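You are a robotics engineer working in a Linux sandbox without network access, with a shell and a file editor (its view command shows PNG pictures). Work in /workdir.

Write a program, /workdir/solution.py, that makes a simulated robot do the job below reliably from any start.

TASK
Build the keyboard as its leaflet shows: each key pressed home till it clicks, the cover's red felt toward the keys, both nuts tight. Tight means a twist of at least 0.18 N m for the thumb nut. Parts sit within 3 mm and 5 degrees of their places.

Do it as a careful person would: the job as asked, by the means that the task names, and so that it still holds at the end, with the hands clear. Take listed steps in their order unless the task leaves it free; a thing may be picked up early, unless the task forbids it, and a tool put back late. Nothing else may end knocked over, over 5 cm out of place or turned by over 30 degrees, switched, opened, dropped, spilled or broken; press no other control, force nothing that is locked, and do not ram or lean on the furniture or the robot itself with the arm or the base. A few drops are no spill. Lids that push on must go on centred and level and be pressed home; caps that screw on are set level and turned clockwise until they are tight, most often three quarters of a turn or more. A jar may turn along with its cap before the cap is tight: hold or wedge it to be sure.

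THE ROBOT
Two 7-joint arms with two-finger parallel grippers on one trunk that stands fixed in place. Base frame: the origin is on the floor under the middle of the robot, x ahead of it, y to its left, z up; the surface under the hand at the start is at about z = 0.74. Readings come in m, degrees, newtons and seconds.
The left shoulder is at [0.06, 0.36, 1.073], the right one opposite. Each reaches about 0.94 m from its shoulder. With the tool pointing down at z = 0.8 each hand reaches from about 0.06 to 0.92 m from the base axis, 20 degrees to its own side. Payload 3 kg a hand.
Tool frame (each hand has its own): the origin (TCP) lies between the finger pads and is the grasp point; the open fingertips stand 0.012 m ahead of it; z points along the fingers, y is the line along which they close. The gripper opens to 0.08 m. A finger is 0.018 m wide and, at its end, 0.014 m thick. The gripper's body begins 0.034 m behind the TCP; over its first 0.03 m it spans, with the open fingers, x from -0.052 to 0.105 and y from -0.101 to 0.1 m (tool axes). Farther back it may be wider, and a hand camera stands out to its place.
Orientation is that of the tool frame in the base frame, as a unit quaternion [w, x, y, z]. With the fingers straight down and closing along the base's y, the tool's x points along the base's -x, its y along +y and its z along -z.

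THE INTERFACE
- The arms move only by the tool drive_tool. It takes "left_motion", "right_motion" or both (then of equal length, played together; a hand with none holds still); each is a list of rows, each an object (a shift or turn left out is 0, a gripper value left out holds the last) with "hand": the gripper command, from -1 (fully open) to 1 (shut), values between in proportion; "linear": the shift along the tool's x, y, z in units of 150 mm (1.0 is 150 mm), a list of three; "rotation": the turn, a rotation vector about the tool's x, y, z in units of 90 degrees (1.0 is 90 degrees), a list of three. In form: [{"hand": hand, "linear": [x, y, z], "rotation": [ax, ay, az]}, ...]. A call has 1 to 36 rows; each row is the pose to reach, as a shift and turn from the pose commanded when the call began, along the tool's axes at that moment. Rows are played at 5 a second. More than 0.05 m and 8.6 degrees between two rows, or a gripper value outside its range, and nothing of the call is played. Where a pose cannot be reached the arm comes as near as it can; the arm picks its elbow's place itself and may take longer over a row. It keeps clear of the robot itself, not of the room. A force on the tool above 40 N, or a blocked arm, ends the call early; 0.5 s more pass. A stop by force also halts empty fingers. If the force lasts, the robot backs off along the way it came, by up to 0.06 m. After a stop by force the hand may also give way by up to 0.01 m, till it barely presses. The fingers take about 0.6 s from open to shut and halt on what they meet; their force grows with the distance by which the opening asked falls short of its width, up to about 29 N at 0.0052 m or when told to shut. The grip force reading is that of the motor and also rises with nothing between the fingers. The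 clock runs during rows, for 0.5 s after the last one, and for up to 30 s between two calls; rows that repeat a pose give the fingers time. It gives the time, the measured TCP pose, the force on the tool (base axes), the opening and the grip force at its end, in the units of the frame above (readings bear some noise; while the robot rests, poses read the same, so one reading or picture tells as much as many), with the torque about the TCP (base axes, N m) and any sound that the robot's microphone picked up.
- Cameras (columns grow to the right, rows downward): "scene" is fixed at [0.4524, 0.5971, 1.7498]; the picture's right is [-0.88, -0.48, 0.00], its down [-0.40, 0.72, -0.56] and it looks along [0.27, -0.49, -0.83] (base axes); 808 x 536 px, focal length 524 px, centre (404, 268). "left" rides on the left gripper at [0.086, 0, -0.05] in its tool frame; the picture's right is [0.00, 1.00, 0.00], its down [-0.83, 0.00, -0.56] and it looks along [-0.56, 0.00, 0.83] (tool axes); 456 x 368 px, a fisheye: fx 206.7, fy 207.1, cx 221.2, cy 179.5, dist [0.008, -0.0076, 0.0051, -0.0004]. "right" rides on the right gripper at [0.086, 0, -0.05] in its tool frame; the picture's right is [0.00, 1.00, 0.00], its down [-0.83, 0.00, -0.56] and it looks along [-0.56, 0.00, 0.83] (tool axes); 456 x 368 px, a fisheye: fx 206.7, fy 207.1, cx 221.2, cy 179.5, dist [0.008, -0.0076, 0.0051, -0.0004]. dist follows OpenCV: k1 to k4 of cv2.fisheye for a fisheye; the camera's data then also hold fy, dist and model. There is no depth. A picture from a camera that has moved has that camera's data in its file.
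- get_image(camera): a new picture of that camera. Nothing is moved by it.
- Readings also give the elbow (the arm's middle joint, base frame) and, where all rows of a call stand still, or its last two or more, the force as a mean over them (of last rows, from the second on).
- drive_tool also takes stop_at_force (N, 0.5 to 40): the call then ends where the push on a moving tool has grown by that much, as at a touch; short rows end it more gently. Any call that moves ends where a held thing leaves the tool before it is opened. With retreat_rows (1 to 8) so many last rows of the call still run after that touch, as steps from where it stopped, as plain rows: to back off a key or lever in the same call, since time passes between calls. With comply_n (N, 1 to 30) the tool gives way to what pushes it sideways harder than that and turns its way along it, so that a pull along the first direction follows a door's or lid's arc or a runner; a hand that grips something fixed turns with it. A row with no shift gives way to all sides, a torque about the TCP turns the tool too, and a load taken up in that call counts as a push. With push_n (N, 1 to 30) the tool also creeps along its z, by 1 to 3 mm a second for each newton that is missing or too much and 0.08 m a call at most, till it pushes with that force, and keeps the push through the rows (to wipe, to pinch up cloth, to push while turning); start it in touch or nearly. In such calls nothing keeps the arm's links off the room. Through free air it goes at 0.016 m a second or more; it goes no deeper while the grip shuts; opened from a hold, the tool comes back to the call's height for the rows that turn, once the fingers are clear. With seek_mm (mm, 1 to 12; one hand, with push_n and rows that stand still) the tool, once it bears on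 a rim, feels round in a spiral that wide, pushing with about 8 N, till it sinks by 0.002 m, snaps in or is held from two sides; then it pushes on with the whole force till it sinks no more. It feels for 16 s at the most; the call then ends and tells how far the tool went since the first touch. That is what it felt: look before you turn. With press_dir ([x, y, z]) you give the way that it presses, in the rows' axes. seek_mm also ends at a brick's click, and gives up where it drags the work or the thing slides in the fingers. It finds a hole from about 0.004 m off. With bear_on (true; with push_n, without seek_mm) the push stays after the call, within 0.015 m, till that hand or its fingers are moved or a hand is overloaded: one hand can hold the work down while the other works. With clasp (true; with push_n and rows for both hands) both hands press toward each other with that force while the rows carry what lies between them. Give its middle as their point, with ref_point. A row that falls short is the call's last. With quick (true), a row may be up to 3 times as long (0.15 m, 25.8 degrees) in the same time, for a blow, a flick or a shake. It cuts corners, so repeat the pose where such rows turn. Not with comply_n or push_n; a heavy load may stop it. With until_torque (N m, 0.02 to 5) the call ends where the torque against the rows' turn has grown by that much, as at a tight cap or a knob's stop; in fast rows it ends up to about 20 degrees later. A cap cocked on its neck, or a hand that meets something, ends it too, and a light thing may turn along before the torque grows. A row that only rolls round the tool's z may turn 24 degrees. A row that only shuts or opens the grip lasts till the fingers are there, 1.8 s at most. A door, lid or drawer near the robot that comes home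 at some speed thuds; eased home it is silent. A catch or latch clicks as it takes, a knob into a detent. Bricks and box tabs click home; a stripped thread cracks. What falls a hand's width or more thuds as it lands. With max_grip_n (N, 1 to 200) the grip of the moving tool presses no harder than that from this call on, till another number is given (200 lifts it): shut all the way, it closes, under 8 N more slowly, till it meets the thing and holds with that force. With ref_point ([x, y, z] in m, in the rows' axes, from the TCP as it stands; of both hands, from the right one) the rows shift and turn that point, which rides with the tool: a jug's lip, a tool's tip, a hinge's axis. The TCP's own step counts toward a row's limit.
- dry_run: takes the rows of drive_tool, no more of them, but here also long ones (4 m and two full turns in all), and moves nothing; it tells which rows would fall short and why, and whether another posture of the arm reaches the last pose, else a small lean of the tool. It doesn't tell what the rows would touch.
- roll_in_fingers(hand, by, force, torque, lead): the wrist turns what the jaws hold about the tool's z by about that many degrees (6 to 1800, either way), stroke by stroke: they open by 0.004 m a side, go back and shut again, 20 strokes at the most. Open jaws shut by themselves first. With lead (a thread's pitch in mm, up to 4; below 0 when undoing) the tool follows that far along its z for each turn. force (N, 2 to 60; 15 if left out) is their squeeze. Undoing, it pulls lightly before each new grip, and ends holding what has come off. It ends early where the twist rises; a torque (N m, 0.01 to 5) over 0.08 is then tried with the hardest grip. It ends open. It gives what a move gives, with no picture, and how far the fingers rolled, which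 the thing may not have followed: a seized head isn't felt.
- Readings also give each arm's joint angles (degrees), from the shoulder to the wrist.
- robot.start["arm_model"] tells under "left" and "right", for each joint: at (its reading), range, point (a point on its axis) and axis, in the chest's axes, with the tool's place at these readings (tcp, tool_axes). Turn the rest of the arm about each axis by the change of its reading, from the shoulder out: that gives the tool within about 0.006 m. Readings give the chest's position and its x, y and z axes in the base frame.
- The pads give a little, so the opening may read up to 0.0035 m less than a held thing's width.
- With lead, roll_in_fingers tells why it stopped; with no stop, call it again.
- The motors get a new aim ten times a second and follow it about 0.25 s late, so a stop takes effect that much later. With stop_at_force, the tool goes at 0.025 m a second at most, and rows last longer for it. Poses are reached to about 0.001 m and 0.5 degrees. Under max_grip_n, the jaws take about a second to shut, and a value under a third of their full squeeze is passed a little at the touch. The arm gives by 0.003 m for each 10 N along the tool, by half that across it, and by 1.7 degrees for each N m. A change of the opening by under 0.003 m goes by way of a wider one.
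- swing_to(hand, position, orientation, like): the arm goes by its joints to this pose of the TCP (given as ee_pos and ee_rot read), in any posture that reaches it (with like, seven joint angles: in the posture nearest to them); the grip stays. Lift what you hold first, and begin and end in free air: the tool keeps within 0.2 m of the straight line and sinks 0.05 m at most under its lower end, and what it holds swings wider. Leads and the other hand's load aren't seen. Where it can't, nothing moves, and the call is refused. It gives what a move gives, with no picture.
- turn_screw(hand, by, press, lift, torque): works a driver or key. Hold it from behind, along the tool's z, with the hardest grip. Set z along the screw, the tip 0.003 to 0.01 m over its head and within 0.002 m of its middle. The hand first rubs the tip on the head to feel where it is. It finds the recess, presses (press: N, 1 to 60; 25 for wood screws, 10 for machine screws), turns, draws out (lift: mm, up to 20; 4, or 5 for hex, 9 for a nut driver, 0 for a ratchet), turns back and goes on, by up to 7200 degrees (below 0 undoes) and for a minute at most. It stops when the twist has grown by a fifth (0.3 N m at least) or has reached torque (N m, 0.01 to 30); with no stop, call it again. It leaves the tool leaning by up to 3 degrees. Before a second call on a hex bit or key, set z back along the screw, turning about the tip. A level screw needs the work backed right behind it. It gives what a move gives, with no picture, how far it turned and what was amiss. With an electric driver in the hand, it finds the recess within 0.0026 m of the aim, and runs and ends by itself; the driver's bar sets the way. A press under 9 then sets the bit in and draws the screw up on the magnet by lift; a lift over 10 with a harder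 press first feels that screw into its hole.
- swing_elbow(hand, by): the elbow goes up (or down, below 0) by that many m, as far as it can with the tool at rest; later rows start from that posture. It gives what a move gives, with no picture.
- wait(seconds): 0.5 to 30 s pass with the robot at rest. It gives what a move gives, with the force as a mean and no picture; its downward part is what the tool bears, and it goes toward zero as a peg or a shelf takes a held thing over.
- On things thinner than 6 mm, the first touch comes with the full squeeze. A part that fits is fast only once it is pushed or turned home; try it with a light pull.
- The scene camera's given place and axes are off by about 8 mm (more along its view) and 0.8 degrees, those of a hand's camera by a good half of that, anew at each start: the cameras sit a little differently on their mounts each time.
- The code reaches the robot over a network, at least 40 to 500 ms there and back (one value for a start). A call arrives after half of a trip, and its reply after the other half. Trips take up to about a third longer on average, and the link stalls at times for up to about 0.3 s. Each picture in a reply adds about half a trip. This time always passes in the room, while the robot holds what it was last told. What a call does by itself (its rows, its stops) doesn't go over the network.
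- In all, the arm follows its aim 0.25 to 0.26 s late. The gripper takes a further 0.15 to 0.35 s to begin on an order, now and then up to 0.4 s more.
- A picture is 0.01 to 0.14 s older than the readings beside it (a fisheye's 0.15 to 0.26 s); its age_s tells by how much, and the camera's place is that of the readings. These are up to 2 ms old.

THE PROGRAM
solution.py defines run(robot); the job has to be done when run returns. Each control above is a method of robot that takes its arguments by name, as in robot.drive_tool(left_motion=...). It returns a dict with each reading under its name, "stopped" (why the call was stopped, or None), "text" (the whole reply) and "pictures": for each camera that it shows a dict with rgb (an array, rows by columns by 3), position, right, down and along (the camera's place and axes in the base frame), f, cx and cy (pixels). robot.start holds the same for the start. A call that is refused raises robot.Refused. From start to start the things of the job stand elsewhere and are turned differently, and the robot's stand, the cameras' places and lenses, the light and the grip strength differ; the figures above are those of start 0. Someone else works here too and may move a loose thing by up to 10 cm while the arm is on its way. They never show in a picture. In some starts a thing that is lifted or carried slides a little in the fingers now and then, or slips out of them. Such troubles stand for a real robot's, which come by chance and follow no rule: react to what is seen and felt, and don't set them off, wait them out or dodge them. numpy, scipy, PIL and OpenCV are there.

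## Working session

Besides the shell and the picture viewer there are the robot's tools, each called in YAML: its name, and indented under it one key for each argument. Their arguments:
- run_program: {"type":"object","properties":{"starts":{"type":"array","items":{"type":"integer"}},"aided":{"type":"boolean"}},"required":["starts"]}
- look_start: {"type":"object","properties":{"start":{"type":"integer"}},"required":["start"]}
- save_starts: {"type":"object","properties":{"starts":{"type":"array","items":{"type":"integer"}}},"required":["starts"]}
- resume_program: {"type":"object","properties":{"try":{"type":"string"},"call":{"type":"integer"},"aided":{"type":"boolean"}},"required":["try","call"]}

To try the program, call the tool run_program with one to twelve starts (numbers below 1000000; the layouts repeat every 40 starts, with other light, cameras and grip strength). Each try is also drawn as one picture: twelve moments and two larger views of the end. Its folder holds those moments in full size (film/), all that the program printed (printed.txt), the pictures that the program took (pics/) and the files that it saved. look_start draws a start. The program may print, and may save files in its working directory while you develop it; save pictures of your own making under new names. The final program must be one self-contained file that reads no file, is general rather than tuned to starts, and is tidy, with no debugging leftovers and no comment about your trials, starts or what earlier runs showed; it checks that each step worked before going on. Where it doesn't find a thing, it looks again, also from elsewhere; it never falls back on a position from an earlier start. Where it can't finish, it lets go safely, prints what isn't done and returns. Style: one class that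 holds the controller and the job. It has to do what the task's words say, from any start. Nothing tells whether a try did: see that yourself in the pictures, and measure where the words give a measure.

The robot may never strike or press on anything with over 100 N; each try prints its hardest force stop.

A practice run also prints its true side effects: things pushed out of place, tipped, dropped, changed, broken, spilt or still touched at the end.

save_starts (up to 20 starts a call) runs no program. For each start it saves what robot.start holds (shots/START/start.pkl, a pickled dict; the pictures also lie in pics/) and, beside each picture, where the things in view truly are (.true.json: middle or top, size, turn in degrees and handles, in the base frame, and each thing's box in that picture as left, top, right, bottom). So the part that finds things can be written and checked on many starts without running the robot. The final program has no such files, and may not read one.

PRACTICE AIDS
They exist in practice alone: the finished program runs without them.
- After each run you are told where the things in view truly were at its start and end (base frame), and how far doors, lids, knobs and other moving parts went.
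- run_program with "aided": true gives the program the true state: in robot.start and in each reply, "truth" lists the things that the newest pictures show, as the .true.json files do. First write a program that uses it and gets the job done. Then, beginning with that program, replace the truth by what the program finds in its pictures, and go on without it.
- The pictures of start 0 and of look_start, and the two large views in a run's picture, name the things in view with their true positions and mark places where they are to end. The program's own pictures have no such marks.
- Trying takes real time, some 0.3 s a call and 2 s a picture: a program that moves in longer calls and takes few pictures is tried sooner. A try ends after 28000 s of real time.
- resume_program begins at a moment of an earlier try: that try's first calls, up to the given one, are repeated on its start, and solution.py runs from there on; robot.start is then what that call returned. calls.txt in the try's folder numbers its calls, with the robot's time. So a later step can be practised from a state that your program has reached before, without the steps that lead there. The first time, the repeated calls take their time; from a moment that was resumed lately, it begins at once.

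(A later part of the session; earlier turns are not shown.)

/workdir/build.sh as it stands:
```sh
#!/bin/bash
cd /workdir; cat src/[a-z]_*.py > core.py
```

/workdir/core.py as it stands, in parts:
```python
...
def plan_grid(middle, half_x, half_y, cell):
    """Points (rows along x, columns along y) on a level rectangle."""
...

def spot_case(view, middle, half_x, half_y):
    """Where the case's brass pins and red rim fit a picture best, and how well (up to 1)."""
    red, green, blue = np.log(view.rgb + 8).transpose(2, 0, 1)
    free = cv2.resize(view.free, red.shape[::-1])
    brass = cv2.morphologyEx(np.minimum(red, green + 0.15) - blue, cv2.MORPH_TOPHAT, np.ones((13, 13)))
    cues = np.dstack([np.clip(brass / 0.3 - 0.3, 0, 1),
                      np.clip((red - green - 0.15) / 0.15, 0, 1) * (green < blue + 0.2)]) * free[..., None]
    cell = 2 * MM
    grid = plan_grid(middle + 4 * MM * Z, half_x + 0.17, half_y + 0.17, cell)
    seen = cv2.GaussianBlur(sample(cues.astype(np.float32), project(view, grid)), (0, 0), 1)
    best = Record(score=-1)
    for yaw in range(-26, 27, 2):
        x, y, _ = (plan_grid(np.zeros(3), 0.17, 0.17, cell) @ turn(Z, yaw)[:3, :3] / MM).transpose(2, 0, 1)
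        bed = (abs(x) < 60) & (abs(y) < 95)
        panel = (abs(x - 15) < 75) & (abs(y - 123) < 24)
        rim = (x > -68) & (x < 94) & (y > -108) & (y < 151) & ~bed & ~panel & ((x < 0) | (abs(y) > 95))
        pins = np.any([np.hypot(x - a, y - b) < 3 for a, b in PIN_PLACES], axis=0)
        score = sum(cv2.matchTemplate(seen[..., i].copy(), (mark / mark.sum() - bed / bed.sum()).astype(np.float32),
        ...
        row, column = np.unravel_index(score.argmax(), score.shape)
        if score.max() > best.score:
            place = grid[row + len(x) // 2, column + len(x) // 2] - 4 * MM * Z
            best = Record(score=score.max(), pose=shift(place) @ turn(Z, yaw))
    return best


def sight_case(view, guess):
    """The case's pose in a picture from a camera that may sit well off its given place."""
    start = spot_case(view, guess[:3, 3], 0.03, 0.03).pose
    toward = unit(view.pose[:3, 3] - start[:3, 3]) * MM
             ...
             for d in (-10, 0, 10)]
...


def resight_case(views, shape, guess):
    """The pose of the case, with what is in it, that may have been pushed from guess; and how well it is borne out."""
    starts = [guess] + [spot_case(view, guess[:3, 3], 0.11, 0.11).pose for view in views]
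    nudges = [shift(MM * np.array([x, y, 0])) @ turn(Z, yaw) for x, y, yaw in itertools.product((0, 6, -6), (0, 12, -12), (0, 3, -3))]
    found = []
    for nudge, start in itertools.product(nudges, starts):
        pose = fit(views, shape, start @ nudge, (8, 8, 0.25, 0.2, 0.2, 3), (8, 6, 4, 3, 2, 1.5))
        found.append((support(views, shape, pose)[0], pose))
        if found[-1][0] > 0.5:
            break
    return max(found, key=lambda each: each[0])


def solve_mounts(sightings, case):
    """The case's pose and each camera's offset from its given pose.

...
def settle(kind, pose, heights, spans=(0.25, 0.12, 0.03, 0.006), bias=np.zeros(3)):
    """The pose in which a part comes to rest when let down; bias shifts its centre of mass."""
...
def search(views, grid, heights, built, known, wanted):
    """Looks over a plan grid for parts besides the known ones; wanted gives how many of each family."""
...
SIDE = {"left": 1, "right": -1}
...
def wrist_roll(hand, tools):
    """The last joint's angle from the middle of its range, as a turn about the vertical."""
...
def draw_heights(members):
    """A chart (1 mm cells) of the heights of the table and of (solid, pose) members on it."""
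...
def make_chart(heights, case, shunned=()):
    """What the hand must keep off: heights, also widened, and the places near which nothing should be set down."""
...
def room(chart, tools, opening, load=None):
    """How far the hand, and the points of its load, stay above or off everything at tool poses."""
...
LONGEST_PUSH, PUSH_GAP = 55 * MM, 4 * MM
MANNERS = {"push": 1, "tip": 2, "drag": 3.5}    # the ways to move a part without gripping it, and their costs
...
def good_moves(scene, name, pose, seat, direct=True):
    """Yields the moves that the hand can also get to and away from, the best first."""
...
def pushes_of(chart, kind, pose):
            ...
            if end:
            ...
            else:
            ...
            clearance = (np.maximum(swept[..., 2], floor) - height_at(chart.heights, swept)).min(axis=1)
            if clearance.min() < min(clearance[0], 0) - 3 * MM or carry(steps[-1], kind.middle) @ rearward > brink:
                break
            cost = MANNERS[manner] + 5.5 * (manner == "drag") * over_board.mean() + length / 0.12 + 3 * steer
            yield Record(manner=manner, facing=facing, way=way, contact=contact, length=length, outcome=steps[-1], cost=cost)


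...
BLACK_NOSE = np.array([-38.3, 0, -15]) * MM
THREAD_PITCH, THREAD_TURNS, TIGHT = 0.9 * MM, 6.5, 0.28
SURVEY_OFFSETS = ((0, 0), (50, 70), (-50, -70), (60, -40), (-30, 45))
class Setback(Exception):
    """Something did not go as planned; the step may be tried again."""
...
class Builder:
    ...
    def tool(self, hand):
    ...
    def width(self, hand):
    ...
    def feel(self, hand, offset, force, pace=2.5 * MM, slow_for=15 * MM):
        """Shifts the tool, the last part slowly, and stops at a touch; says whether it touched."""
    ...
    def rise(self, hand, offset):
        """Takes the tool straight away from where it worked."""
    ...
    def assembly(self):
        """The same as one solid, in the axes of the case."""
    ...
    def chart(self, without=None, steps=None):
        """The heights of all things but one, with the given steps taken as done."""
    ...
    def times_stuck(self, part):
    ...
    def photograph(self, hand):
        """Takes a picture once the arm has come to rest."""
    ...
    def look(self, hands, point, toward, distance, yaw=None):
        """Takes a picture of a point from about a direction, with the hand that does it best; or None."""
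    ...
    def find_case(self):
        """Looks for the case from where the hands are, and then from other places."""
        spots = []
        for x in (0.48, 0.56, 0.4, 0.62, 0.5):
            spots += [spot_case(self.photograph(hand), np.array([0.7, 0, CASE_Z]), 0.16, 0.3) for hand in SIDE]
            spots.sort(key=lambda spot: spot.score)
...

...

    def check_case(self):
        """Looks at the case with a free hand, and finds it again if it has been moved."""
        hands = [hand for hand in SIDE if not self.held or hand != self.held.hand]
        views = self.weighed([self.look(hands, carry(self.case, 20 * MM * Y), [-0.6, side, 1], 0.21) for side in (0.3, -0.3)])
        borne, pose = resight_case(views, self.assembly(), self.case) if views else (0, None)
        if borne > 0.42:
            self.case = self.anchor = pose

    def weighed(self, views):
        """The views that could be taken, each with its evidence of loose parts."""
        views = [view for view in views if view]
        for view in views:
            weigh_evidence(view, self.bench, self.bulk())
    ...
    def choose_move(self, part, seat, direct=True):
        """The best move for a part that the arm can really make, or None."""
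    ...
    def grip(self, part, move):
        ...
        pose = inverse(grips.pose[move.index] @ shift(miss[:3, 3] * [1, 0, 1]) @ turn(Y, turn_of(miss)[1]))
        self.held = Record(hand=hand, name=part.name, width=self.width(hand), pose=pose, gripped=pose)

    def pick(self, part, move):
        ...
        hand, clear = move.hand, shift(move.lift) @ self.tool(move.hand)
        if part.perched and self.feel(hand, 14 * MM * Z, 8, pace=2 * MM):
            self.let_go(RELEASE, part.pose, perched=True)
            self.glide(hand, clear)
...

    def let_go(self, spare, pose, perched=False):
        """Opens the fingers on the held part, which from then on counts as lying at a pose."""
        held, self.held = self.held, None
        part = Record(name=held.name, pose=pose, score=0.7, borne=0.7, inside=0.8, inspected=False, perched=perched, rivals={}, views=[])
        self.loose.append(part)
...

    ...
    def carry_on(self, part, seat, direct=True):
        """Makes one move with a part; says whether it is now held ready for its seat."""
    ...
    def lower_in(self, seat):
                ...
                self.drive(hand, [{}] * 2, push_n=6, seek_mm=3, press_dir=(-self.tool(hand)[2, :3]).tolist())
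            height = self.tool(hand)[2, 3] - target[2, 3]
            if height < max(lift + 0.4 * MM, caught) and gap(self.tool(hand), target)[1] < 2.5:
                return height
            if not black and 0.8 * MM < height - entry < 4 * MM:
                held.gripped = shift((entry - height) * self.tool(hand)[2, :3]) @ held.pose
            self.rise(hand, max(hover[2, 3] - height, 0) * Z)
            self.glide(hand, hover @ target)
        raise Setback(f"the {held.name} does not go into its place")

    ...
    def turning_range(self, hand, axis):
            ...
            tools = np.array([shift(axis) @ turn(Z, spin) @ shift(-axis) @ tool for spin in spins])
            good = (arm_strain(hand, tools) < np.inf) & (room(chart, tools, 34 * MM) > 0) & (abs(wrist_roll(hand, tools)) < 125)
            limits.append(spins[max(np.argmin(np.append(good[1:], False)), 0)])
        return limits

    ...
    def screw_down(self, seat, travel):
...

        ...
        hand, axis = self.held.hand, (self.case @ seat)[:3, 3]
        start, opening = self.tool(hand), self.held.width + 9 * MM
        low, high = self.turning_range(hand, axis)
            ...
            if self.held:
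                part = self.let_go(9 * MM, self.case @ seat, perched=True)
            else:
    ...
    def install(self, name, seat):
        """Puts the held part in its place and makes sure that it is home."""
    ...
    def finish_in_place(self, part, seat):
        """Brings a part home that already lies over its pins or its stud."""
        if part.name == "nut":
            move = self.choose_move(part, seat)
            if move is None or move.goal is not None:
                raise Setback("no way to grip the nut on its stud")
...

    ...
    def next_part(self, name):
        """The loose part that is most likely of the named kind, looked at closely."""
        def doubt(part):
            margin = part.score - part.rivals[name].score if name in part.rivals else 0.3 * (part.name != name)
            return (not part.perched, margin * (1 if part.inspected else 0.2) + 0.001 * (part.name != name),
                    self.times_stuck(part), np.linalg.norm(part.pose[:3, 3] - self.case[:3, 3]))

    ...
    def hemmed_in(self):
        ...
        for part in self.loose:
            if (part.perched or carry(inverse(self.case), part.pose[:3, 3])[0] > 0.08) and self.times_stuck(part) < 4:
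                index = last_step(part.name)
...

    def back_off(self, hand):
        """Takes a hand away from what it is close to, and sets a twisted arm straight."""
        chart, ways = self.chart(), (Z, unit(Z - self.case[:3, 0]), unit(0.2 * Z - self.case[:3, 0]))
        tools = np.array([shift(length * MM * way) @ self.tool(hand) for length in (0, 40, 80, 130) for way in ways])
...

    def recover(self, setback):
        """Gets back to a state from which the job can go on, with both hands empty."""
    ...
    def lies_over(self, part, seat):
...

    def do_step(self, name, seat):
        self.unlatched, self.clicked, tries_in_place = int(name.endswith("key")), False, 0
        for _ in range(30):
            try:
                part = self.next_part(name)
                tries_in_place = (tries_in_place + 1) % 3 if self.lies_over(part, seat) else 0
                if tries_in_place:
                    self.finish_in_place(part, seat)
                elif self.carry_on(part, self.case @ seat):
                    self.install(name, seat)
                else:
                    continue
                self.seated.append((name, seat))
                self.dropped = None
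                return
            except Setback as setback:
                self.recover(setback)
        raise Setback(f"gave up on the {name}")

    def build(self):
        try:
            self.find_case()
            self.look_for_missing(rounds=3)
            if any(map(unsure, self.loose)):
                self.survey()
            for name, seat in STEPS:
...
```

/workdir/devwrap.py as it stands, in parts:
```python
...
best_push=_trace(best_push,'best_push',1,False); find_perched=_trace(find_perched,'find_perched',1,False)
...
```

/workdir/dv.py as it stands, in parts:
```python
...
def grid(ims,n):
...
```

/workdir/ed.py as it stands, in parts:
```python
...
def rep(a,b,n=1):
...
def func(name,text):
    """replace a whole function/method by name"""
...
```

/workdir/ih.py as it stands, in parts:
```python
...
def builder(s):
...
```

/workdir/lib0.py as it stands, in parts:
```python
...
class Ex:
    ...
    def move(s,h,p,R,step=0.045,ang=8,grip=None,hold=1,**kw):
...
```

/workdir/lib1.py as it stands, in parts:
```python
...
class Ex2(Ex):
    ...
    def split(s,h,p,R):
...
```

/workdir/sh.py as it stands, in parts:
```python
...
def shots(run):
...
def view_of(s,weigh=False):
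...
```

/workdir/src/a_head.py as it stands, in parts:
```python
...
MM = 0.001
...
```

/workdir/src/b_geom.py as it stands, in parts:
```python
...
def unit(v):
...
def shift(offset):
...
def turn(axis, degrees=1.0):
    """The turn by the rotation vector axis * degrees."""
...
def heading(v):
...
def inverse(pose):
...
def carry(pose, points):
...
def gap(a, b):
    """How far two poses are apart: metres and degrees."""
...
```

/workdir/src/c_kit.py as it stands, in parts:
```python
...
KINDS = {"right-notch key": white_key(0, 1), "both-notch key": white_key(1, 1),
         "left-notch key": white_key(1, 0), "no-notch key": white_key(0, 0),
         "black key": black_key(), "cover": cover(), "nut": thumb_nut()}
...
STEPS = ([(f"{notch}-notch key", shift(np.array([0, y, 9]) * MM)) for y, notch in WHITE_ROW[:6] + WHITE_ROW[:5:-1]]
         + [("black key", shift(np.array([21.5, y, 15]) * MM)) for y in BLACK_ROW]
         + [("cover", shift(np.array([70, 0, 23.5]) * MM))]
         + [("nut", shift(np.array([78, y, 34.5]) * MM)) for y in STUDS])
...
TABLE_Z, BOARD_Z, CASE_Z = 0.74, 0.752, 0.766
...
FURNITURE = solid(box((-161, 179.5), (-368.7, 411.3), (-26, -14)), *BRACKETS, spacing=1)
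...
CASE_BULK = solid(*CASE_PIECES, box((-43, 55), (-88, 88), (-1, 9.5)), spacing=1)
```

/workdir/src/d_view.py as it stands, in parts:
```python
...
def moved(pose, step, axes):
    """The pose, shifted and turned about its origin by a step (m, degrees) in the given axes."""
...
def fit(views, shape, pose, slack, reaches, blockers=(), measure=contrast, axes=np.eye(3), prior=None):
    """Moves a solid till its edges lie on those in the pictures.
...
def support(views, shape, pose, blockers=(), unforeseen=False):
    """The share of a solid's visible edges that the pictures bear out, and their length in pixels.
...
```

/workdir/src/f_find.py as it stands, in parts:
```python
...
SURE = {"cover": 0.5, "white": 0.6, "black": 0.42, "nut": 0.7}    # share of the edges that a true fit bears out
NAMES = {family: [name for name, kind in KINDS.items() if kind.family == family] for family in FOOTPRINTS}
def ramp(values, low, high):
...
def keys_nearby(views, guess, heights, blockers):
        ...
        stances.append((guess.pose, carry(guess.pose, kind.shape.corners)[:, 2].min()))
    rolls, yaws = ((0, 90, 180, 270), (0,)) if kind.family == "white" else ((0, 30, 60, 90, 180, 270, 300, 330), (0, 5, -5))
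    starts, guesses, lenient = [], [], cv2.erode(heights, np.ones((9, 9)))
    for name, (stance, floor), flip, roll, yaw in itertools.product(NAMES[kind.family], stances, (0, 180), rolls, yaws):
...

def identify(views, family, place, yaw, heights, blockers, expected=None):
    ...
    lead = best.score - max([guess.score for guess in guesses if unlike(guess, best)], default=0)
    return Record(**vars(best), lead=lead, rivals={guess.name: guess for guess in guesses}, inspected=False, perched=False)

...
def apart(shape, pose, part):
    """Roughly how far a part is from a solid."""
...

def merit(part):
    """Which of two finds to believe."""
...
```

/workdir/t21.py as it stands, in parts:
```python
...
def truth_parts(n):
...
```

```bash
cd /workdir; cat > p_fix1.py <<'EOF'
from ed import *
rep("move = self.choose_move(part, seat)\n            if move is None or","move = self.choose_move(part, self.case @ seat)\n            if move is None or")
rep("""        if part.perched and self.feel(hand, 14 * MM * Z, 8, pace=2 * MM):
""","""        by_case = part.perched or apart(CASE_BULK, self.case, part) < 8 * MM
        if by_case and self.feel(hand, 14 * MM * (Z if part.perched else unit(move.lift)), 3 if part.name == "nut" else 8, pace=2 * MM):
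""")
rep("start, opening = self.tool(hand), self.held.width + 9 * MM","start, opening = self.tool(hand), self.held.width + NUT_PLAY")
rep("part = self.let_go(9 * MM, self.case @ seat, perched=True)","part = self.let_go(NUT_PLAY, self.case @ seat, perched=True)")
rep("(room(chart, tools, 34 * MM) > 0) & (abs(wrist_roll(hand, tools)) < 125)\n",
    "(abs(wrist_roll(hand, tools)) < 125)\n            good &= room(chart, tools, self.held.width + NUT_PLAY + MM) > 0\n")
rep("THREAD_PITCH, THREAD_TURNS, TIGHT = 0.9 * MM, 6.5, 0.28","THREAD_PITCH, THREAD_TURNS, TIGHT, NUT_PLAY = 0.9 * MM, 6.5, 0.28, 16 * MM")
# the case
rep('''def spot_case(view, middle, half_x, half_y):
    """Where the case's brass pins and red rim fit a picture best, and how well (up to 1)."""''',
'''def spot_case(view, guess, half_x, half_y, swivel=26):
    """Poses round a guess in which the case's brass pins and red rim fit a picture, and how well (up to 1); the best first."""''')
rep("grid = plan_grid(middle + 4 * MM * Z, half_x + 0.17, half_y + 0.17, cell)","grid = plan_grid(guess[:3, 3] + 4 * MM * Z, half_x + 0.17, half_y + 0.17, cell)")
rep("""    best = Record(score=-1)
    for yaw in range(-26, 27, 2):
""","""    spots = []
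    for yaw in heading(guess[:3, 0]) + np.arange(-swivel, swivel + 1, 2):
""")
rep("""        if score.max() > best.score:
            place = grid[row + len(x) // 2, column + len(x) // 2] - 4 * MM * Z
            best = Record(score=score.max(), pose=shift(place) @ turn(Z, yaw))
    return best
""","""        place = grid[row + len(x) // 2, column + len(x) // 2] - 4 * MM * Z
        spots.append(Record(score=score.max(), pose=shift(place) @ turn(Z, yaw)))
    spots.sort(key=lambda spot: -spot.score)
    return [spot for i, spot in enumerate(spots) if all(gap(spot.pose, better.pose)[1] > 7 for better in spots[:i])]
""")
rep("start = spot_case(view, guess[:3, 3], 0.03, 0.03).pose","start = spot_case(view, shift(guess[:3, 3]), 0.03, 0.03)[0].pose")
rep("spot_case(self.photograph(hand), np.array([0.7, 0, CASE_Z]), 0.16, 0.3) for","spot_case(self.photograph(hand), shift([0.7, 0, CASE_Z]), 0.16, 0.3)[0] for")
func("resight_case",'''
def resight_case(views, shape, guess):
    """How well the case, with what is in it, is borne out at best; and its pose, which may be far from guess."""
    def tried(start):
        pose = fit(views, shape, start, (8, 8, 0.25, 0.2, 0.2, 3), (8, 6, 4, 3, 2, 1.5))
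        return support(views, shape, pose)[0], pose

    best = tried(guess)
    starts = [] if best[0] > 0.5 else [guess] + [spot.pose for view in views for spot in spot_case(view, guess, 0.14, 0.14, 180)[:3]]
    for x, y, yaw in itertools.product((0, 6, -6), (0, 12, -12), (0, 3, -3)):
        if best[0] <= 0.5:
            nudge = shift(MM * np.array([x, y, 0])) @ turn(Z, yaw)
            best = max([best] + [tried(start @ nudge) for start in starts], key=lambda each: each[0])
    return best
''')
func("check_case",'''
    def check_case(self):
        """Looks at the case with a free hand, and finds it again if it has been moved."""
        hands, pose = [hand for hand in SIDE if not self.held or hand != self.held.hand], self.case
        for lean, spread, distance in ((-0.6, 0.3, 0.21), (-0.3, 0.5, 0.28), (-0.45, 0.2, 0.21)):
            middle = carry(pose if distance < 0.25 else self.case, 20 * MM * Y)
            views = self.weighed([self.look(hands, middle, [lean, side, 1], distance) for side in (spread, -spread)])
            borne, pose = resight_case(views, self.assembly(), self.case) if views else (0, pose)
            if borne > 0.42:
                self.case = self.anchor = pose
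                return
''')
rep("""            height = self.tool(hand)[2, 3] - target[2, 3]
            if height < max(lift""","""            height = self.tool(hand)[2, 3] - target[2, 3]
            if held.name == "nut" and height < 1.5 * MM:
                self.rise(hand, hover[:3, 3])
                raise Setback("the nut did not come to rest on a stud")
            if height < max(lift""")
rep("(Z, unit(Z - self.case[:3, 0]), unit(0.2 * Z - self.case[:3, 0]))","(Z, unit(Z - self.bench[:3, 0]), unit(0.2 * Z - self.bench[:3, 0]))")
rep("(part.perched or carry(inverse(self.case), part.pose[:3, 3])[0] > 0.08)","(part.perched or (part.pose - self.case)[:3, 3] @ self.bench[:3, 0] > 0.08)")
# whites in doubt
rep("return Record(**vars(best), lead=lead, rivals={guess.name: guess for guess in guesses}, inspected=False, perched=False)",
    "return Part(**vars(best), lead=lead, rivals={guess.name: guess for guess in guesses}, perched=False)")
rep("part = Record(name=held.name, pose=pose, score=0.7, borne=0.7, inside=0.8, inspected=False, perched=perched, rivals={}, views=[])",
    "part = Part(name=held.name, pose=pose, perched=perched, handled=True, refusals=held.refusals)")
rep("width=self.width(hand), pose=pose, gripped=pose)","width=self.width(hand), pose=pose, gripped=pose, refusals=part.refusals)")
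rep("""        raise Setback(f"the {held.name} does not go into its place")""","""        held.refusals += (held.name,)
        raise Setback(f"the {held.name} does not go into its place")""")
rep("""            return (not part.perched, margin * (1 if part.inspected else 0.2) + 0.001 * (part.name != name),
""","""            trust = 0.1 + 0.9 * ramp(part.borne, 0.5, 0.8) if part.inspected else 0.1
            return (not part.perched, trust * margin + 0.001 * (part.name != name) + 0.03 * part.refusals.count(name),
""")
rep("""                elif self.carry_on(part, self.case @ seat):
""","""                elif self.carry_on(part, self.case @ seat, direct=part.handled or not hard_to_tell(part)):
""")
rep('''def merit(part):''','''def hard_to_tell(part):
    """Whether a white key had better be laid in the open and looked at again before it is used."""
    return part.name in NAMES["white"] and (part.borne < SURE["white"] or part.rivals.get(part.name, part).score < part.score)


def merit(part):''')
rep("""    rolls, yaws = ((0, 90, 180, 270), (0,)) if kind.family == "white" else ((0, 30, 60, 90, 180, 270, 300, 330), (0, 5, -5))
""","""    rolls = (0, 90, 180, 270) + (30, 60, 300, 330) * int(kind.family == "black" or np.ptp(under) > 5 * MM)
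    yaws = (0, 5, -5) if kind.family == "black" else (0,)
""")
# pushes
rep("""            if clearance.min() < min(clearance[0], 0) - 3 * MM or carry(steps[-1], kind.middle) @ rearward > brink:
                break
            cost = MANNERS[manner] + 5.5 * (manner == "drag") * over_board.mean() + length / 0.12 + 3 * steer
""","""            if clearance.min() < min(clearance[0], 0) - 3 * MM or (middle + length * way) @ rearward > brink:
                break
            cost = (MANNERS[manner] + 5.5 * (manner == "drag") * over_board.mean() + length / 0.12 + 3 * steer
                    + 3 * max(way @ rearward, 0))
""")
EOF
python3 p_fix1.py; grep -n "Record\b" src/a_head.py src/b_geom.py | head; grep -n "SURE =" src/*; grep -n "def ramp" -A3 src/*; tail -12 src/f_perch.py; sed -n 1,22p src/f_find.py; ./lq 022_start27 0 400 'best_push|nudge|inspect = .black|SETBACK' | cut -c1-220 | head -30; cat t23.py | head -30
```

```text
src/a_head.py:10:from types import SimpleNamespace as Record
src/b_geom.py:102:    shape = Record(planes=np.vstack(planes), corners=np.vstack(pieces),
src/b_geom.py:117:    shape = Record()
src/f_find.py:9:SURE = {"cover": 0.5, "white": 0.6, "black": 0.42, "nut": 0.7}    # share of the edges that a true fit bears out
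src/f_find.py:13:def ramp(values, low, high):
src/f_find.py-14-    return np.clip((values - low) / (high - low), 0, 1)
src/f_find.py-15-
src/f_find.py-16-

    for start in [*guesses, *perched_starts(views, kind, middle, half_x, half_y)]:
        across = np.cross(Z, long_axis(kind, start))
        found += [refine(spun(start, turn(across, tilt)), (8, 6, 4, 3, 2), ()) for tilt in (0, 9, -9)]
    leaders = sorted(found, key=lambda each: -each[0])[:4]
    found = [refine(pose @ turn(axis, degrees), (5, 4, 3, 2, 1.5), blockers) for _, pose in leaders
             for axis, degrees in ((X, 0), (X, 90), (X, -90), (X, 180), (Y, 180), (Z, 180), (X, 20), (X, -20))]
    worth, pose = max(found, key=lambda each: each[0] + 0.3 * hole_darkness(views, kind, each[1]) + 0.02 * each[1][2, 2])
    part = judged(views, name, pose, blockers)
    return Record(**vars(part), rivals={name: part}, inspected=False, perched=True) if worth > 0.25 else None


# ---------------------------------------------------------------- finding the loose parts

# Seen from above: each family's length, least and greatest width (mm), and the ways it can lie.
FOOTPRINTS = {"cover": (186, 42, 58), "white": (116, 12, 30), "black": (72, 12, 38), "nut": (17, 14, 32)}
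LYING = {"cover": [turn(Z, 90)],
         "white": [np.eye(4), turn(X, 90), turn(X, -90)],
         "black": [np.eye(4), turn(X, 90), turn(X, -90)],
         "nut": [np.eye(4), turn(X, 180), turn(Y, 90)]}
SURE = {"cover": 0.5, "white": 0.6, "black": 0.42, "nut": 0.7}    # share of the edges that a true fit bears out
NAMES = {family: [name for name, kind in KINDS.items() if kind.family == family] for family in FOOTPRINTS}


def ramp(values, low, high):
    return np.clip((values - low) / (high - low), 0, 1)


def plain_colour(colours, mask):
    """The colour that a plain surface has all over a picture, whatever lies on it."""
    size, colours, mask = mask.shape[::-1], colours[::2, ::2], mask[::2, ::2]
    u, v = np.mgrid[-1:1:mask.shape[0] * 1j, -1:1:mask.shape[1] * 1j]
    terms = np.dstack([1 + 0 * u, u, v, u * u, u * v, v * v])
    plain = np.median(colours[mask], axis=0) + 0 * colours
#97 best_push = <tip right [834.4 -89.3 791.7] yaw 170 lean 43 op 80 way 157 len 0.025>
#116 best_push = <push right [777.2 -30.4 768.2] yaw -22 lean 16 op 0 way -22 len 0.018000000000000002>
#140 SETBACK in nudge: no way to get at the black key
#148 SETBACK in nudge: no way to get at the black key
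#156 SETBACK in nudge: no way to get at the black key
#164 SETBACK in nudge: no way to get at the black key
#349 SETBACK in lower_in: the both-notch key sits too deep in the fingers
from t21 import *
import collections
def scene_for(n,p,parts,C,si):
    H=draw_heights([(FURNITURE,C),(CASE_BULK,C)]+[(KINDS[q.name].shape,q.pose) for q in parts if q is not p]+[(KINDS[k].shape,C@s) for k,s in STEPS[:si]])
    return Record(chart=make_chart(H,C),thorough=False,misses=[],pushed_from=[])
```

```bash
cd /workdir; export OMP_NUM_THREADS=1 OPENBLAS_NUM_THREADS=1; cat > p_fix2.py <<'EOF'
from ed import *
rep('''def ramp(values, low, high):''','''class Part(Record):
    """A loose part: its name and pose, and how well the pictures bear them out."""

    score, borne, inside = 0.7, 0.7, 0.8
    inspected = handled = False
    rivals, views = {}, []    # its best fit under each name, and the pictures that it was inspected in
    refusals = ()    # the names under which it did not go into a seat


def ramp(values, low, high):''')
rep("return Record(**vars(part), rivals={name: part}, inspected=False, perched=True) if","return Part(**vars(part), rivals={name: part}, perched=True) if")
rep("direct=part.handled or not hard_to_tell(part)):","direct=part.handled or self.times_stuck(part) or not hard_to_tell(part)):")
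func("do_step",'''
    def do_step(self, name, seat):
        """Brings a part of the named kind to its seat, over as many moves and setbacks as is reasonable."""
        self.unlatched, self.clicked = int(name.endswith("key")), False
        effort = tries_in_place = 0
        while effort < 40:
            effort += 1
            try:
                part = self.next_part(name)
                direct = part.handled or self.times_stuck(part) or not hard_to_tell(part)
                tries_in_place = (tries_in_place + 1) % 3 if self.lies_over(part, seat) else 0
                if tries_in_place:
                    self.finish_in_place(part, seat)
                elif self.carry_on(part, self.case @ seat, direct):
                    self.install(name, seat)
                else:
                    continue
                self.seated.append((name, seat))
                self.dropped = None
                return
            except Setback as setback:
                effort += 1
                self.recover(setback)
        raise Setback(f"gave up on the {name}")
''')
EOF
python3 p_fix2.py; ./build.sh; python3 -m pyflakes core.py 2>/dev/null
cat > t35.py <<'EOF'
"""resight_case from a wrong guess"""
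from ih import *
rng=np.random.default_rng(0)
for r in sys.argv[1:]:
    S=shots(r); L=open(f'runs/{r}/log.txt').read().split('\n'); seen=set()
    for i,l in enumerate(L):
        m=re.search(r'#(\d+) +check_case',l)
        if not m or '=' in l: continue
        V=[s for s in S if s['n']>int(m[1])][:2]
        if V[0]['seated'] in seen: continue
        seen.add(V[0]['seated']); b=builder(V[0]); views=b.weighed([view_of(s) for s in V]); out=[]
        for k in range(3):
            a=rng.uniform(0,6.3); g=b.case@shift([0.1*np.cos(a),0.1*np.sin(a),0])@turn(Z,rng.uniform(-180,180)) if k else b.case
            t=time.process_time(); borne,p=resight_case(views,b.assembly(),g); d=gap(p,b.case); out.append(f'b {borne:.2f} e {d[0]*1000:.1f}/{d[1]:.1f} {time.process_time()-t:.0f}s')
        print(r,m[1],'seated',V[0]['seated'],' | '.join(out),flush=True)
EOF
(timeout 280 python3 t35.py 022_start{10,21,25,27,30,31,39} > o1.txt 2>&1 &) ; timeout 280 python3 t24.py 27 7 10 13 21 23 25 30 31 37 39 2>&1 | cut -c1-330; cat o1.txt
```

```text
27 w3 [black xy [173.  36.] yaw 67 tilt 0 E drag(-113,200) 2 tw 0 2s]
7 [white xy [176. 362.] yaw -90 tilt 0 E push(-98,140) push(-180,30) push(-111,55) 2 tw -45 4s] b2 [nut xy [ 171. -250.] yaw 141 tilt 0 E push(-90,18) 2 tw 0 2s]
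10 [white xy [144. 436.] yaw 87 tilt 8 E push(177,45) 2 tw 25 1s] [black xy [169.  36.] yaw 83 tilt 0 E tip(173,45) 3 tw 0 1s] [black xy [170. -90.] yaw -86 tilt 0 E push(-94,55) 2 tw 0 1s]
13 w2t w2 b2Et [black xy [ 176. -376.] yaw -73 tilt 17 E tip(-163,25) 3 tw -45 2s] b2 b2 [nut xy [-100. -381.] yaw -49 tilt 90 E push(-90,18) 2 tw 0 2s]
21 [white xy [153. 142.] yaw 83 tilt 0 E push(173,30) push(91,30) 2 tw -45 2s] b3
23 [white xy [172. 218.] yaw -83 tilt 0 E push(-173,45) 2 tw 45 1s] [white xy [124.  40.] yaw 90 tilt 0 E push(90,200) push(98,140) push(98,90) 2 tw 45 3s]
25 c2 [white xy [161.  93.] yaw 83 tilt 0 E push(-97,55) push(173,18) 2 tw -60 3s]
30 w3 [white xy [138. 366.] yaw -88 tilt 0 E push(-178,30) 2 tw -60 1s] [white xy [147.  77.] yaw -94 tilt 0 E push(176,18) push(99,200) push(99,140) push(99,200) push(99,200) push(-171,18) 2 tw 0 11s] [black xy [ 142. -399.] yaw 179 tilt 104 E drag(179,90) push(179,55) 3 tw 0 3s] b2
31 w3 w2 b2 [black xy [158. -13.] yaw 97 tilt 0 E push(105,200) 2 tw 0 1s]
37 w2t [black xy [ 166. -110.] yaw 54 tilt 0 E drag(-126,55) 2 tw -25 2s]
39 w2 [white xy [142.  98.] yaw 94 tilt 0 E push(-176,30) push(-65,55) 2 tw 45 3s] [black xy [158. -20.] yaw 116 tilt 0 E tip(-154,45) push(-154,18) 3 tw 0 3s] b2
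```

```bash
cd /workdir; export OMP_NUM_THREADS=1 OPENBLAS_NUM_THREADS=1; cat o1.txt; grep -h "check_case" runs/022_start10/log.txt | head -3; cat src/g_reach.py | sed -n 1,110p; grep -n "CASE_BULK\|FURNITURE\|STAND\|^BOARD\|^CASE " src/c_kit.py; ./lq 022_start27 85 141 | cut -c1-200 | head -50
```

```text
# ---------------------------------------------------------------- where a hand can go

SIDE = {"left": 1, "right": -1}
SHOULDERS = {hand: np.array([0.06, 0.36 * side, 1.073]) for hand, side in SIDE.items()}
POINTING_DOWN = turn(Y, 180)
OPEN = 80 * MM
EYE = np.array([86, 0, -50]) * MM
DETOURS = ((0, 0), (0.84, 0), (0.84, 0.05), (0.88, 0.05), (0.82, 0.12), (0.92, 0.12), (1.0, 0.2))    # up to, and back by
CHART_CORNER, CHART_CELLS = np.array([0.15, -0.85]), (1050, 1700)
BODY_POINTS = np.vstack([solid(*HAND_BODY, spacing=12 * MM).points, *HAND_BODY,
                         box([1], range(-96, 97, 12), [-35])])
FINGER_POINTS = np.vstack([solid(*fingers(0)[2:], spacing=5 * MM).points, *fingers(0)[2:],
                           box((-4, 4), (5, 9), [12.4])])


def wrist_of(hand, tools):
    """Where the wrist joint lies for tool poses (n x 4 x 4), with the elbow upright."""
    along = tools[:, :3, 2]
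    flange = tools[:, :3, 3] - 0.2072 * along - SHOULDERS[hand]
    return flange - 0.088 * unit(flange - along * np.sum(flange * along, axis=1, keepdims=True))


def arm_strain(hand, tools):
    """How awkward tool poses are for an arm: 0 at ease, infinite out of reach."""
    wrist, along = wrist_of(hand, tools), tools[:, :3, 2]
    span = np.linalg.norm(wrist, axis=1)
    forearm = np.arcsin(wrist[:, 2] / span) - np.arccos(np.clip((span ** 2 + 0.0476) / (0.7856 * span), -1, 1))
    bend = wrap(np.degrees(forearm - np.arctan2(along[:, 2], np.sum(along * unit(wrist * [1, 1, 0]), axis=1))) - 12)
    roll = abs(wrist_roll(hand, tools))
    strain = (ramp(span, 0.68, 0.715) + 2 * ramp(bend, 20, -25) + ramp(roll, 100, 150)
              + ramp(-SIDE[hand] * tools[:, 1, 3], 0, 0.25))
    possible = (span < 0.716) & (span > 0.25) & (bend > -26) & (roll < 152)
    return np.where(possible & (wrist[:, 2] + SHOULDERS[hand][2] > CASE_Z + 0.08), strain, np.inf)


def upright_yaw(tools):
    """The heading of tools once their lean is taken out; 0 with the camera toward the robot."""
    x, z = tools[..., :3, 0], tools[..., :3, 2]
    level = x[..., :2] + z[..., :2] * x[..., 2:] / (1 - z[..., 2:])
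    return np.degrees(np.arctan2(-level[..., 1], -level[..., 0]))


def wrist_roll(hand, tools):
    """The last joint's angle from the middle of its range, as a turn about the vertical."""
    offset = tools[..., :3, 3] - 0.2 * tools[..., :3, 2] - SHOULDERS[hand]
    return wrap(upright_yaw(tools) - np.degrees(np.arctan2(offset[..., 1], offset[..., 0])) + 45 * SIDE[hand])


def between(hand, start, end, shares):
    """Tool poses on the way from one to another, turning the way that the wrist allows."""
    leans = [turn_of(turn_onto(-Z, pose[:3, 2])) for pose in (start, end)]
    first, sweep = upright_yaw(start), wrap(upright_yaw(end) - upright_yaw(start))
    sweep += 360 * round((wrist_roll(hand, end) - wrist_roll(hand, start) - sweep) / 360)
    return np.array([shift(start[:3, 3] + s * (end[:3, 3] - start[:3, 3])) @ turn(leans[0] + s * (leans[1] - leans[0]))
                     @ turn(Z, first + s * sweep) @ POINTING_DOWN for s in shares])


def draw_heights(members):
    """A chart (1 mm cells) of the heights of the table and of (solid, pose) members on it."""
    heights = np.full(CHART_CELLS, TABLE_Z, np.float32)
    for shape, pose in members:
        if not np.array_equal(getattr(shape, "drawn_at", None), pose):
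            placed = assembled([(shape, pose)])
            low, high = (np.clip((end(placed.corners[:, :2], axis=0) - CHART_CORNER) / MM + more, 0, CHART_CELLS).astype(int)
                         for end, more in ((np.min, 0), (np.max, 2)))
            cells = np.dstack(np.mgrid[low[0]:high[0], low[1]:high[1]]) * MM + CHART_CORNER
            shape.drawn_at, shape.area = pose.copy(), np.s_[low[0]:high[0], low[1]:high[1]]
            shape.drawn = np.array([top_of(placed, row) for row in cells]).reshape(cells.shape[:2])
        heights[shape.area] = np.maximum(heights[shape.area], shape.drawn)
    return heights


def height_at(heights, points):
    cells = np.clip(((points[..., :2] - CHART_CORNER) / MM + 0.5).astype(int), 0, np.array(CHART_CELLS) - 1)
    return heights[cells[..., 0], cells[..., 1]]


def make_chart(heights, case, shunned=()):
    """What the hand must keep off: heights, also widened, and the places near which nothing should be set down."""
    near, wide = (cv2.dilate(heights, cv2.getStructuringElement(cv2.MORPH_ELLIPSE, (n, n))) for n in (3, 15))
    return Record(heights=heights, near=near, wide=wide, case=case, shunned=shunned)


def stand_distance(case, points):
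    """How far points are from the ledge and the leaflets that lean back over it."""
    x = (points - case[:3, 3]) @ case[:3, 0] - LEDGE_X
    z = points[..., 2] - case[2, 3]
    return np.maximum(np.maximum(-x, LEDGE_Z[0] - z), (z - LEDGE_Z[1]) * 0.54 - x * 0.84)


def place_points(tools, points):
    return points @ tools[:, :3, :3].transpose(0, 2, 1) + tools[:, None, :3, 3]


def hand_points(tools, opening):
    """Points on the fingers and on the body of the hand, for each tool pose."""
    finger = place_points(tools, FINGER_POINTS * [1, 0, 1])
    aside = (FINGER_POINTS[:, 1] + np.reshape(opening, (-1, 1)) / 2)[..., None] * tools[:, None, :3, 1]
    return np.hstack([finger + aside, finger - aside]), place_points(tools, BODY_POINTS)


def room(chart, tools, opening, load=None):
    """How far the hand, and the points of its load, stay above or off everything at tool poses."""
    finger, body = hand_points(tools, opening)
    groups = [(finger, chart.near, 0), (body, chart.wide, 2 * MM)]
    if load is not None:
        groups.append((place_points(tools, load), chart.near, 0))
    return np.min([np.minimum(points[..., 2] - height_at(heights, points), stand_distance(chart.case, points))
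112:CASE = solid(*CASE_PIECES, *[pin(x, y) for x, y in PIN_PLACES],
118:BOARD = solid(box((-161, 179.5), (-368.7, 411.3), (-26, -14)))
121:STAND = solid(np.vstack([box([x], (-578, 620), [z]) for x, z in ((189, 55), (189, 77), (355, 336), (380, 55))]),
123:FURNITURE = solid(box((-161, 179.5), (-368.7, 411.3), (-26, -14)), *BRACKETS, spacing=1)
125:CASE_BULK = solid(*CASE_PIECES, box((-43, 55), (-88, 88), (-1, 9.5)), spacing=1)
#88 inspect <cover [371.4 -311 745.1 -0.1 0 164.3] sc 1.06 b 0.62 in 0.96 ar 0.00 ld 0.24 | d [-0.6 0 0.1] yaw 0 tilt 0/0> 
#88 make_room 
#88 hemmed_in = [[<black key [823.8 -33.8 761.8 -68.6 142.2 -77.1] sc 0.60 b 0.53 in 0.80 ar 0.34 ld 0.01 | d [-9.2 1.2 -5.2] yaw 157 tilt 128/0>, [680.9 -95 781 0 0 0.1]]]
#97 found <black key [831.5 -34.2 767 0 0 66.6] sc 0.65 b 0.45 in 0.86 ar 0.21 ld 0.07 | d [-1.5 0.8 0] yaw -0 tilt 0/0>
#97 inspect <black key [831.5 -34.2 767 0 0 66.6] sc 0.65 b 0.45 in 0.86 ar 0.21 ld 0.07 | d [-1.5 0.8 0] yaw -0 tilt 0/0>
#97 best_push = <tip right [834.4 -89.3 791.7] yaw 170 lean 43 op 80 way 157 len 0.025>
#116 found <black key [812.2 -25.1 757.9 -78.4 -52.7 52.7] sc 0.66 b 0.50 in 0.74 ar 0.20 ld 0.08 | d [-1.8 0.9 -0.1] yaw -179 tilt 90/90>
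#116 inspect <black key [812.2 -25.1 757.9 -78.4 -52.7 52.7] sc 0.66 b 0.50 in 0.74 ar 0.20 ld 0.08 | d [-1.8 0.9 -0.1] yaw -179 tilt 90/90>
#116 hemmed_in = [[<black key [812.2 -25.1 757.9 -78.4 -52.7 52.7] sc 0.66 b 0.50 in 0.74 ar 0.20 ld 0.08 | d [-1.8 0.9 -0.1] yaw -179 tilt 90/90>, [680.9 -95 781 0 0 0.1]]]
#116 best_push = <push right [777.2 -30.4 768.2] yaw -22 lean 16 op 0 way -22 len 0.018000000000000002>
#140 found <black key [827.4 -29.7 757.9 -76.4 -56.9 56.9] sc 0.73 b 0.53 in 0.87 ar 0.19 ld 0.09 | d [-1.6 0.3 -0.1] yaw -177 tilt 90/90>
#140 inspect <black key [827.4 -29.7 757.9 -76.4 -56.9 56.9] sc 0.73 b 0.53 in 0.87 ar 0.19 ld 0.09 | d [-1.6 0.3 -0.1] yaw -177 tilt 90/90>
#140 hemmed_in = [[<black key [827.4 -29.7 757.9 -76.4 -56.9 56.9] sc 0.73 b 0.53 in 0.87 ar 0.19 ld 0.09 | d [-1.6 0.3 -0.1] yaw -177 tilt 90/90>, [680.9 -95 781 0 0 0.1]]]
#140 SETBACK in nudge: no way to get at the black key
#140 hemmed_in = [[<black key [827.4 -29.7 757.9 -76.4 -56.9 56.9] sc 0.73 b 0.53 in 0.87 ar 0.19 ld 0.09 | d [-1.6 0.3 -0.1] yaw -177 tilt 90/90>, [680.9 -95 781 0 0 0.1]]]
```

```bash
cd /workdir; export OMP_NUM_THREADS=1 OPENBLAS_NUM_THREADS=1; sed -n 92,125p src/c_kit.py; cat > t36.py <<'EOF'
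from t23 import *
def plan(C,C2,name,pose):
    H=draw_heights([(FURNITURE,C),(CASE_BULK,C2)]); sc=Record(chart=make_chart(H,C),thorough=False,misses=[],pushed_from=[]); si=11 if name[0]=='b' and name[1]=='l' else 2
    pose=settle(KINDS[name],pose,H); tag=''
    for k in range(7):
        m=next(good_moves(sc,name,pose,C2@STEPS[si][1],False),None)
        if m: return tag+f' tw{m.twist}'
        q=best_push(sc,name,pose,C2@STEPS[si][1],False); sc.pushed_from.append(pose)
        if q is None: break
        tag+=f' {q.manner}({heading(q.way):.0f},{q.length*1000:.0f})'
        pose=q.outcome if q.length<=LONGEST_PUSH+1e-6 else shift(q.way*LONGEST_PUSH)@pose
        pose=settle(KINDS[name],pose,sc.chart.heights)
    return tag+' NONE'
C,parts=truth_parts(27)
for x,y,yaw,roll in eval(sys.argv[1]):
    pose=C@shift(np.array([x,y,5])*MM)@turn(Z,yaw)@turn(X,roll); pose[:3,3]-=(carry(pose,KINDS['black key'].middle)-pose[:3,3])*[1,1,0]
    print(x,y,yaw,roll,'|',' |'.join(plan(C,C@shift(-d*MM*X),'black key',pose) for d in (0,44)),flush=True)
EOF
(timeout 200 python3 t36.py '[(152,45,68,-90),(167,40,73,-90),(173,36,67,0),(140,20,90,90),(125,20,90,90),(110,20,90,90)]' > o2.txt 2>&1 &); timeout 200 python3 t36.py '[(160,20,90,90),(170,20,90,90),(150,20,110,90),(165,20,110,90),(130,20,70,90),(105,20,90,0)]'; sleep 5; cat o2.txt; grep -n "check_case" devwrap.py
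```

```text
# The leaflet's steps in their order: each a kind of part and its seat in the case. Of the five keys of
# the third picture, the plain one goes in before its neighbour, so that the fingers can take it out again
# if it lies the wrong way round.
STEPS = ([(f"{notch}-notch key", shift(np.array([0, y, 9]) * MM)) for y, notch in WHITE_ROW[:6] + WHITE_ROW[:5:-1]]
         + [("black key", shift(np.array([21.5, y, 15]) * MM)) for y in BLACK_ROW]
         + [("cover", shift(np.array([70, 0, 23.5]) * MM))]
         + [("nut", shift(np.array([78, y, 34.5]) * MM)) for y in STUDS])


def last_step(name):
    return max(index for index, step in enumerate(STEPS) if step[0] == name)


PIN_PLACES = np.array(
    [(0, y) + place[:2] / MM for y, notch in WHITE_ROW for place, _ in KINDS[f"{notch}-notch key"].holes]
    + [(x, y) for y in BLACK_ROW for x in (-0.5, 51.5)])
CASE_PIECES = [box((-65.8, 94), (-106, 150), (-14, -0.3)), box((-65.8, 94), (95.7, 150), (-14, 8)),
               box((-65.8, 94), (-106, -95.7), (-14, 8)), box((61.8, 94), (-95.5, 95.5), (-14, 17.8)),
               *[drum(78, y, 2.7, (17, 39), sides=8) for y in STUDS]]
CASE = solid(*CASE_PIECES, *[pin(x, y) for x, y in PIN_PLACES],
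             prints=[rectangle((41, 55), ys, 8.6) for ys in ((103.5, 120.7), (125.3, 142.5))]
             + [rectangle((-60.8, 89.5), (99, 147), 8.6), box([-60], (-95.5, 95.5), [-0.2])])

# The bench, in the axes of the case: the board under it and the leaflet stand behind it.
TABLE_Z, BOARD_Z, CASE_Z = 0.74, 0.752, 0.766
BOARD = solid(box((-161, 179.5), (-368.7, 411.3), (-26, -14)))
LEDGE_X, LEDGE_Z = 189 * MM, (55 * MM, 77 * MM)
BRACKETS = [box((189, 380), (y - 9, y + 9), (-26, 60)) for y in (-569, -179, 221, 611)]
STAND = solid(np.vstack([box([x], (-578, 620), [z]) for x, z in ((189, 55), (189, 77), (355, 336), (380, 55))]),
              *BRACKETS, spacing=1)
FURNITURE = solid(box((-161, 179.5), (-368.7, 411.3), (-26, -14)), *BRACKETS, spacing=1)
TABLE_TOP = ((-0.40, 0.26), (-0.555, 0.595))
CASE_BULK = solid(*CASE_PIECES, box((-43, 55), (-88, 88), (-1, 9.5)), spacing=1)
160 20 90 90 |  tw0 | tw0
170 20 90 90 |  push(-98,200) tw0 | tw0
150 20 110 90 |  tw0 | tw0
165 20 110 90 |  drag(110,200) tw0 | tw0
130 20 70 90 |  push(160,18) tw0 | tw0
105 20 90 0 |  tw0 | tw0
152 45 68 -90 |  tw-45 | tw0
167 40 73 -90 |  NONE | tw0
173 36 67 0 |  drag(-113,200) tw-45 | tw45
140 20 90 90 |  tw0 | tw0
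125 20 90 90 |  tw0 | tw0
110 20 90 90 |  tw0 | tw0
```

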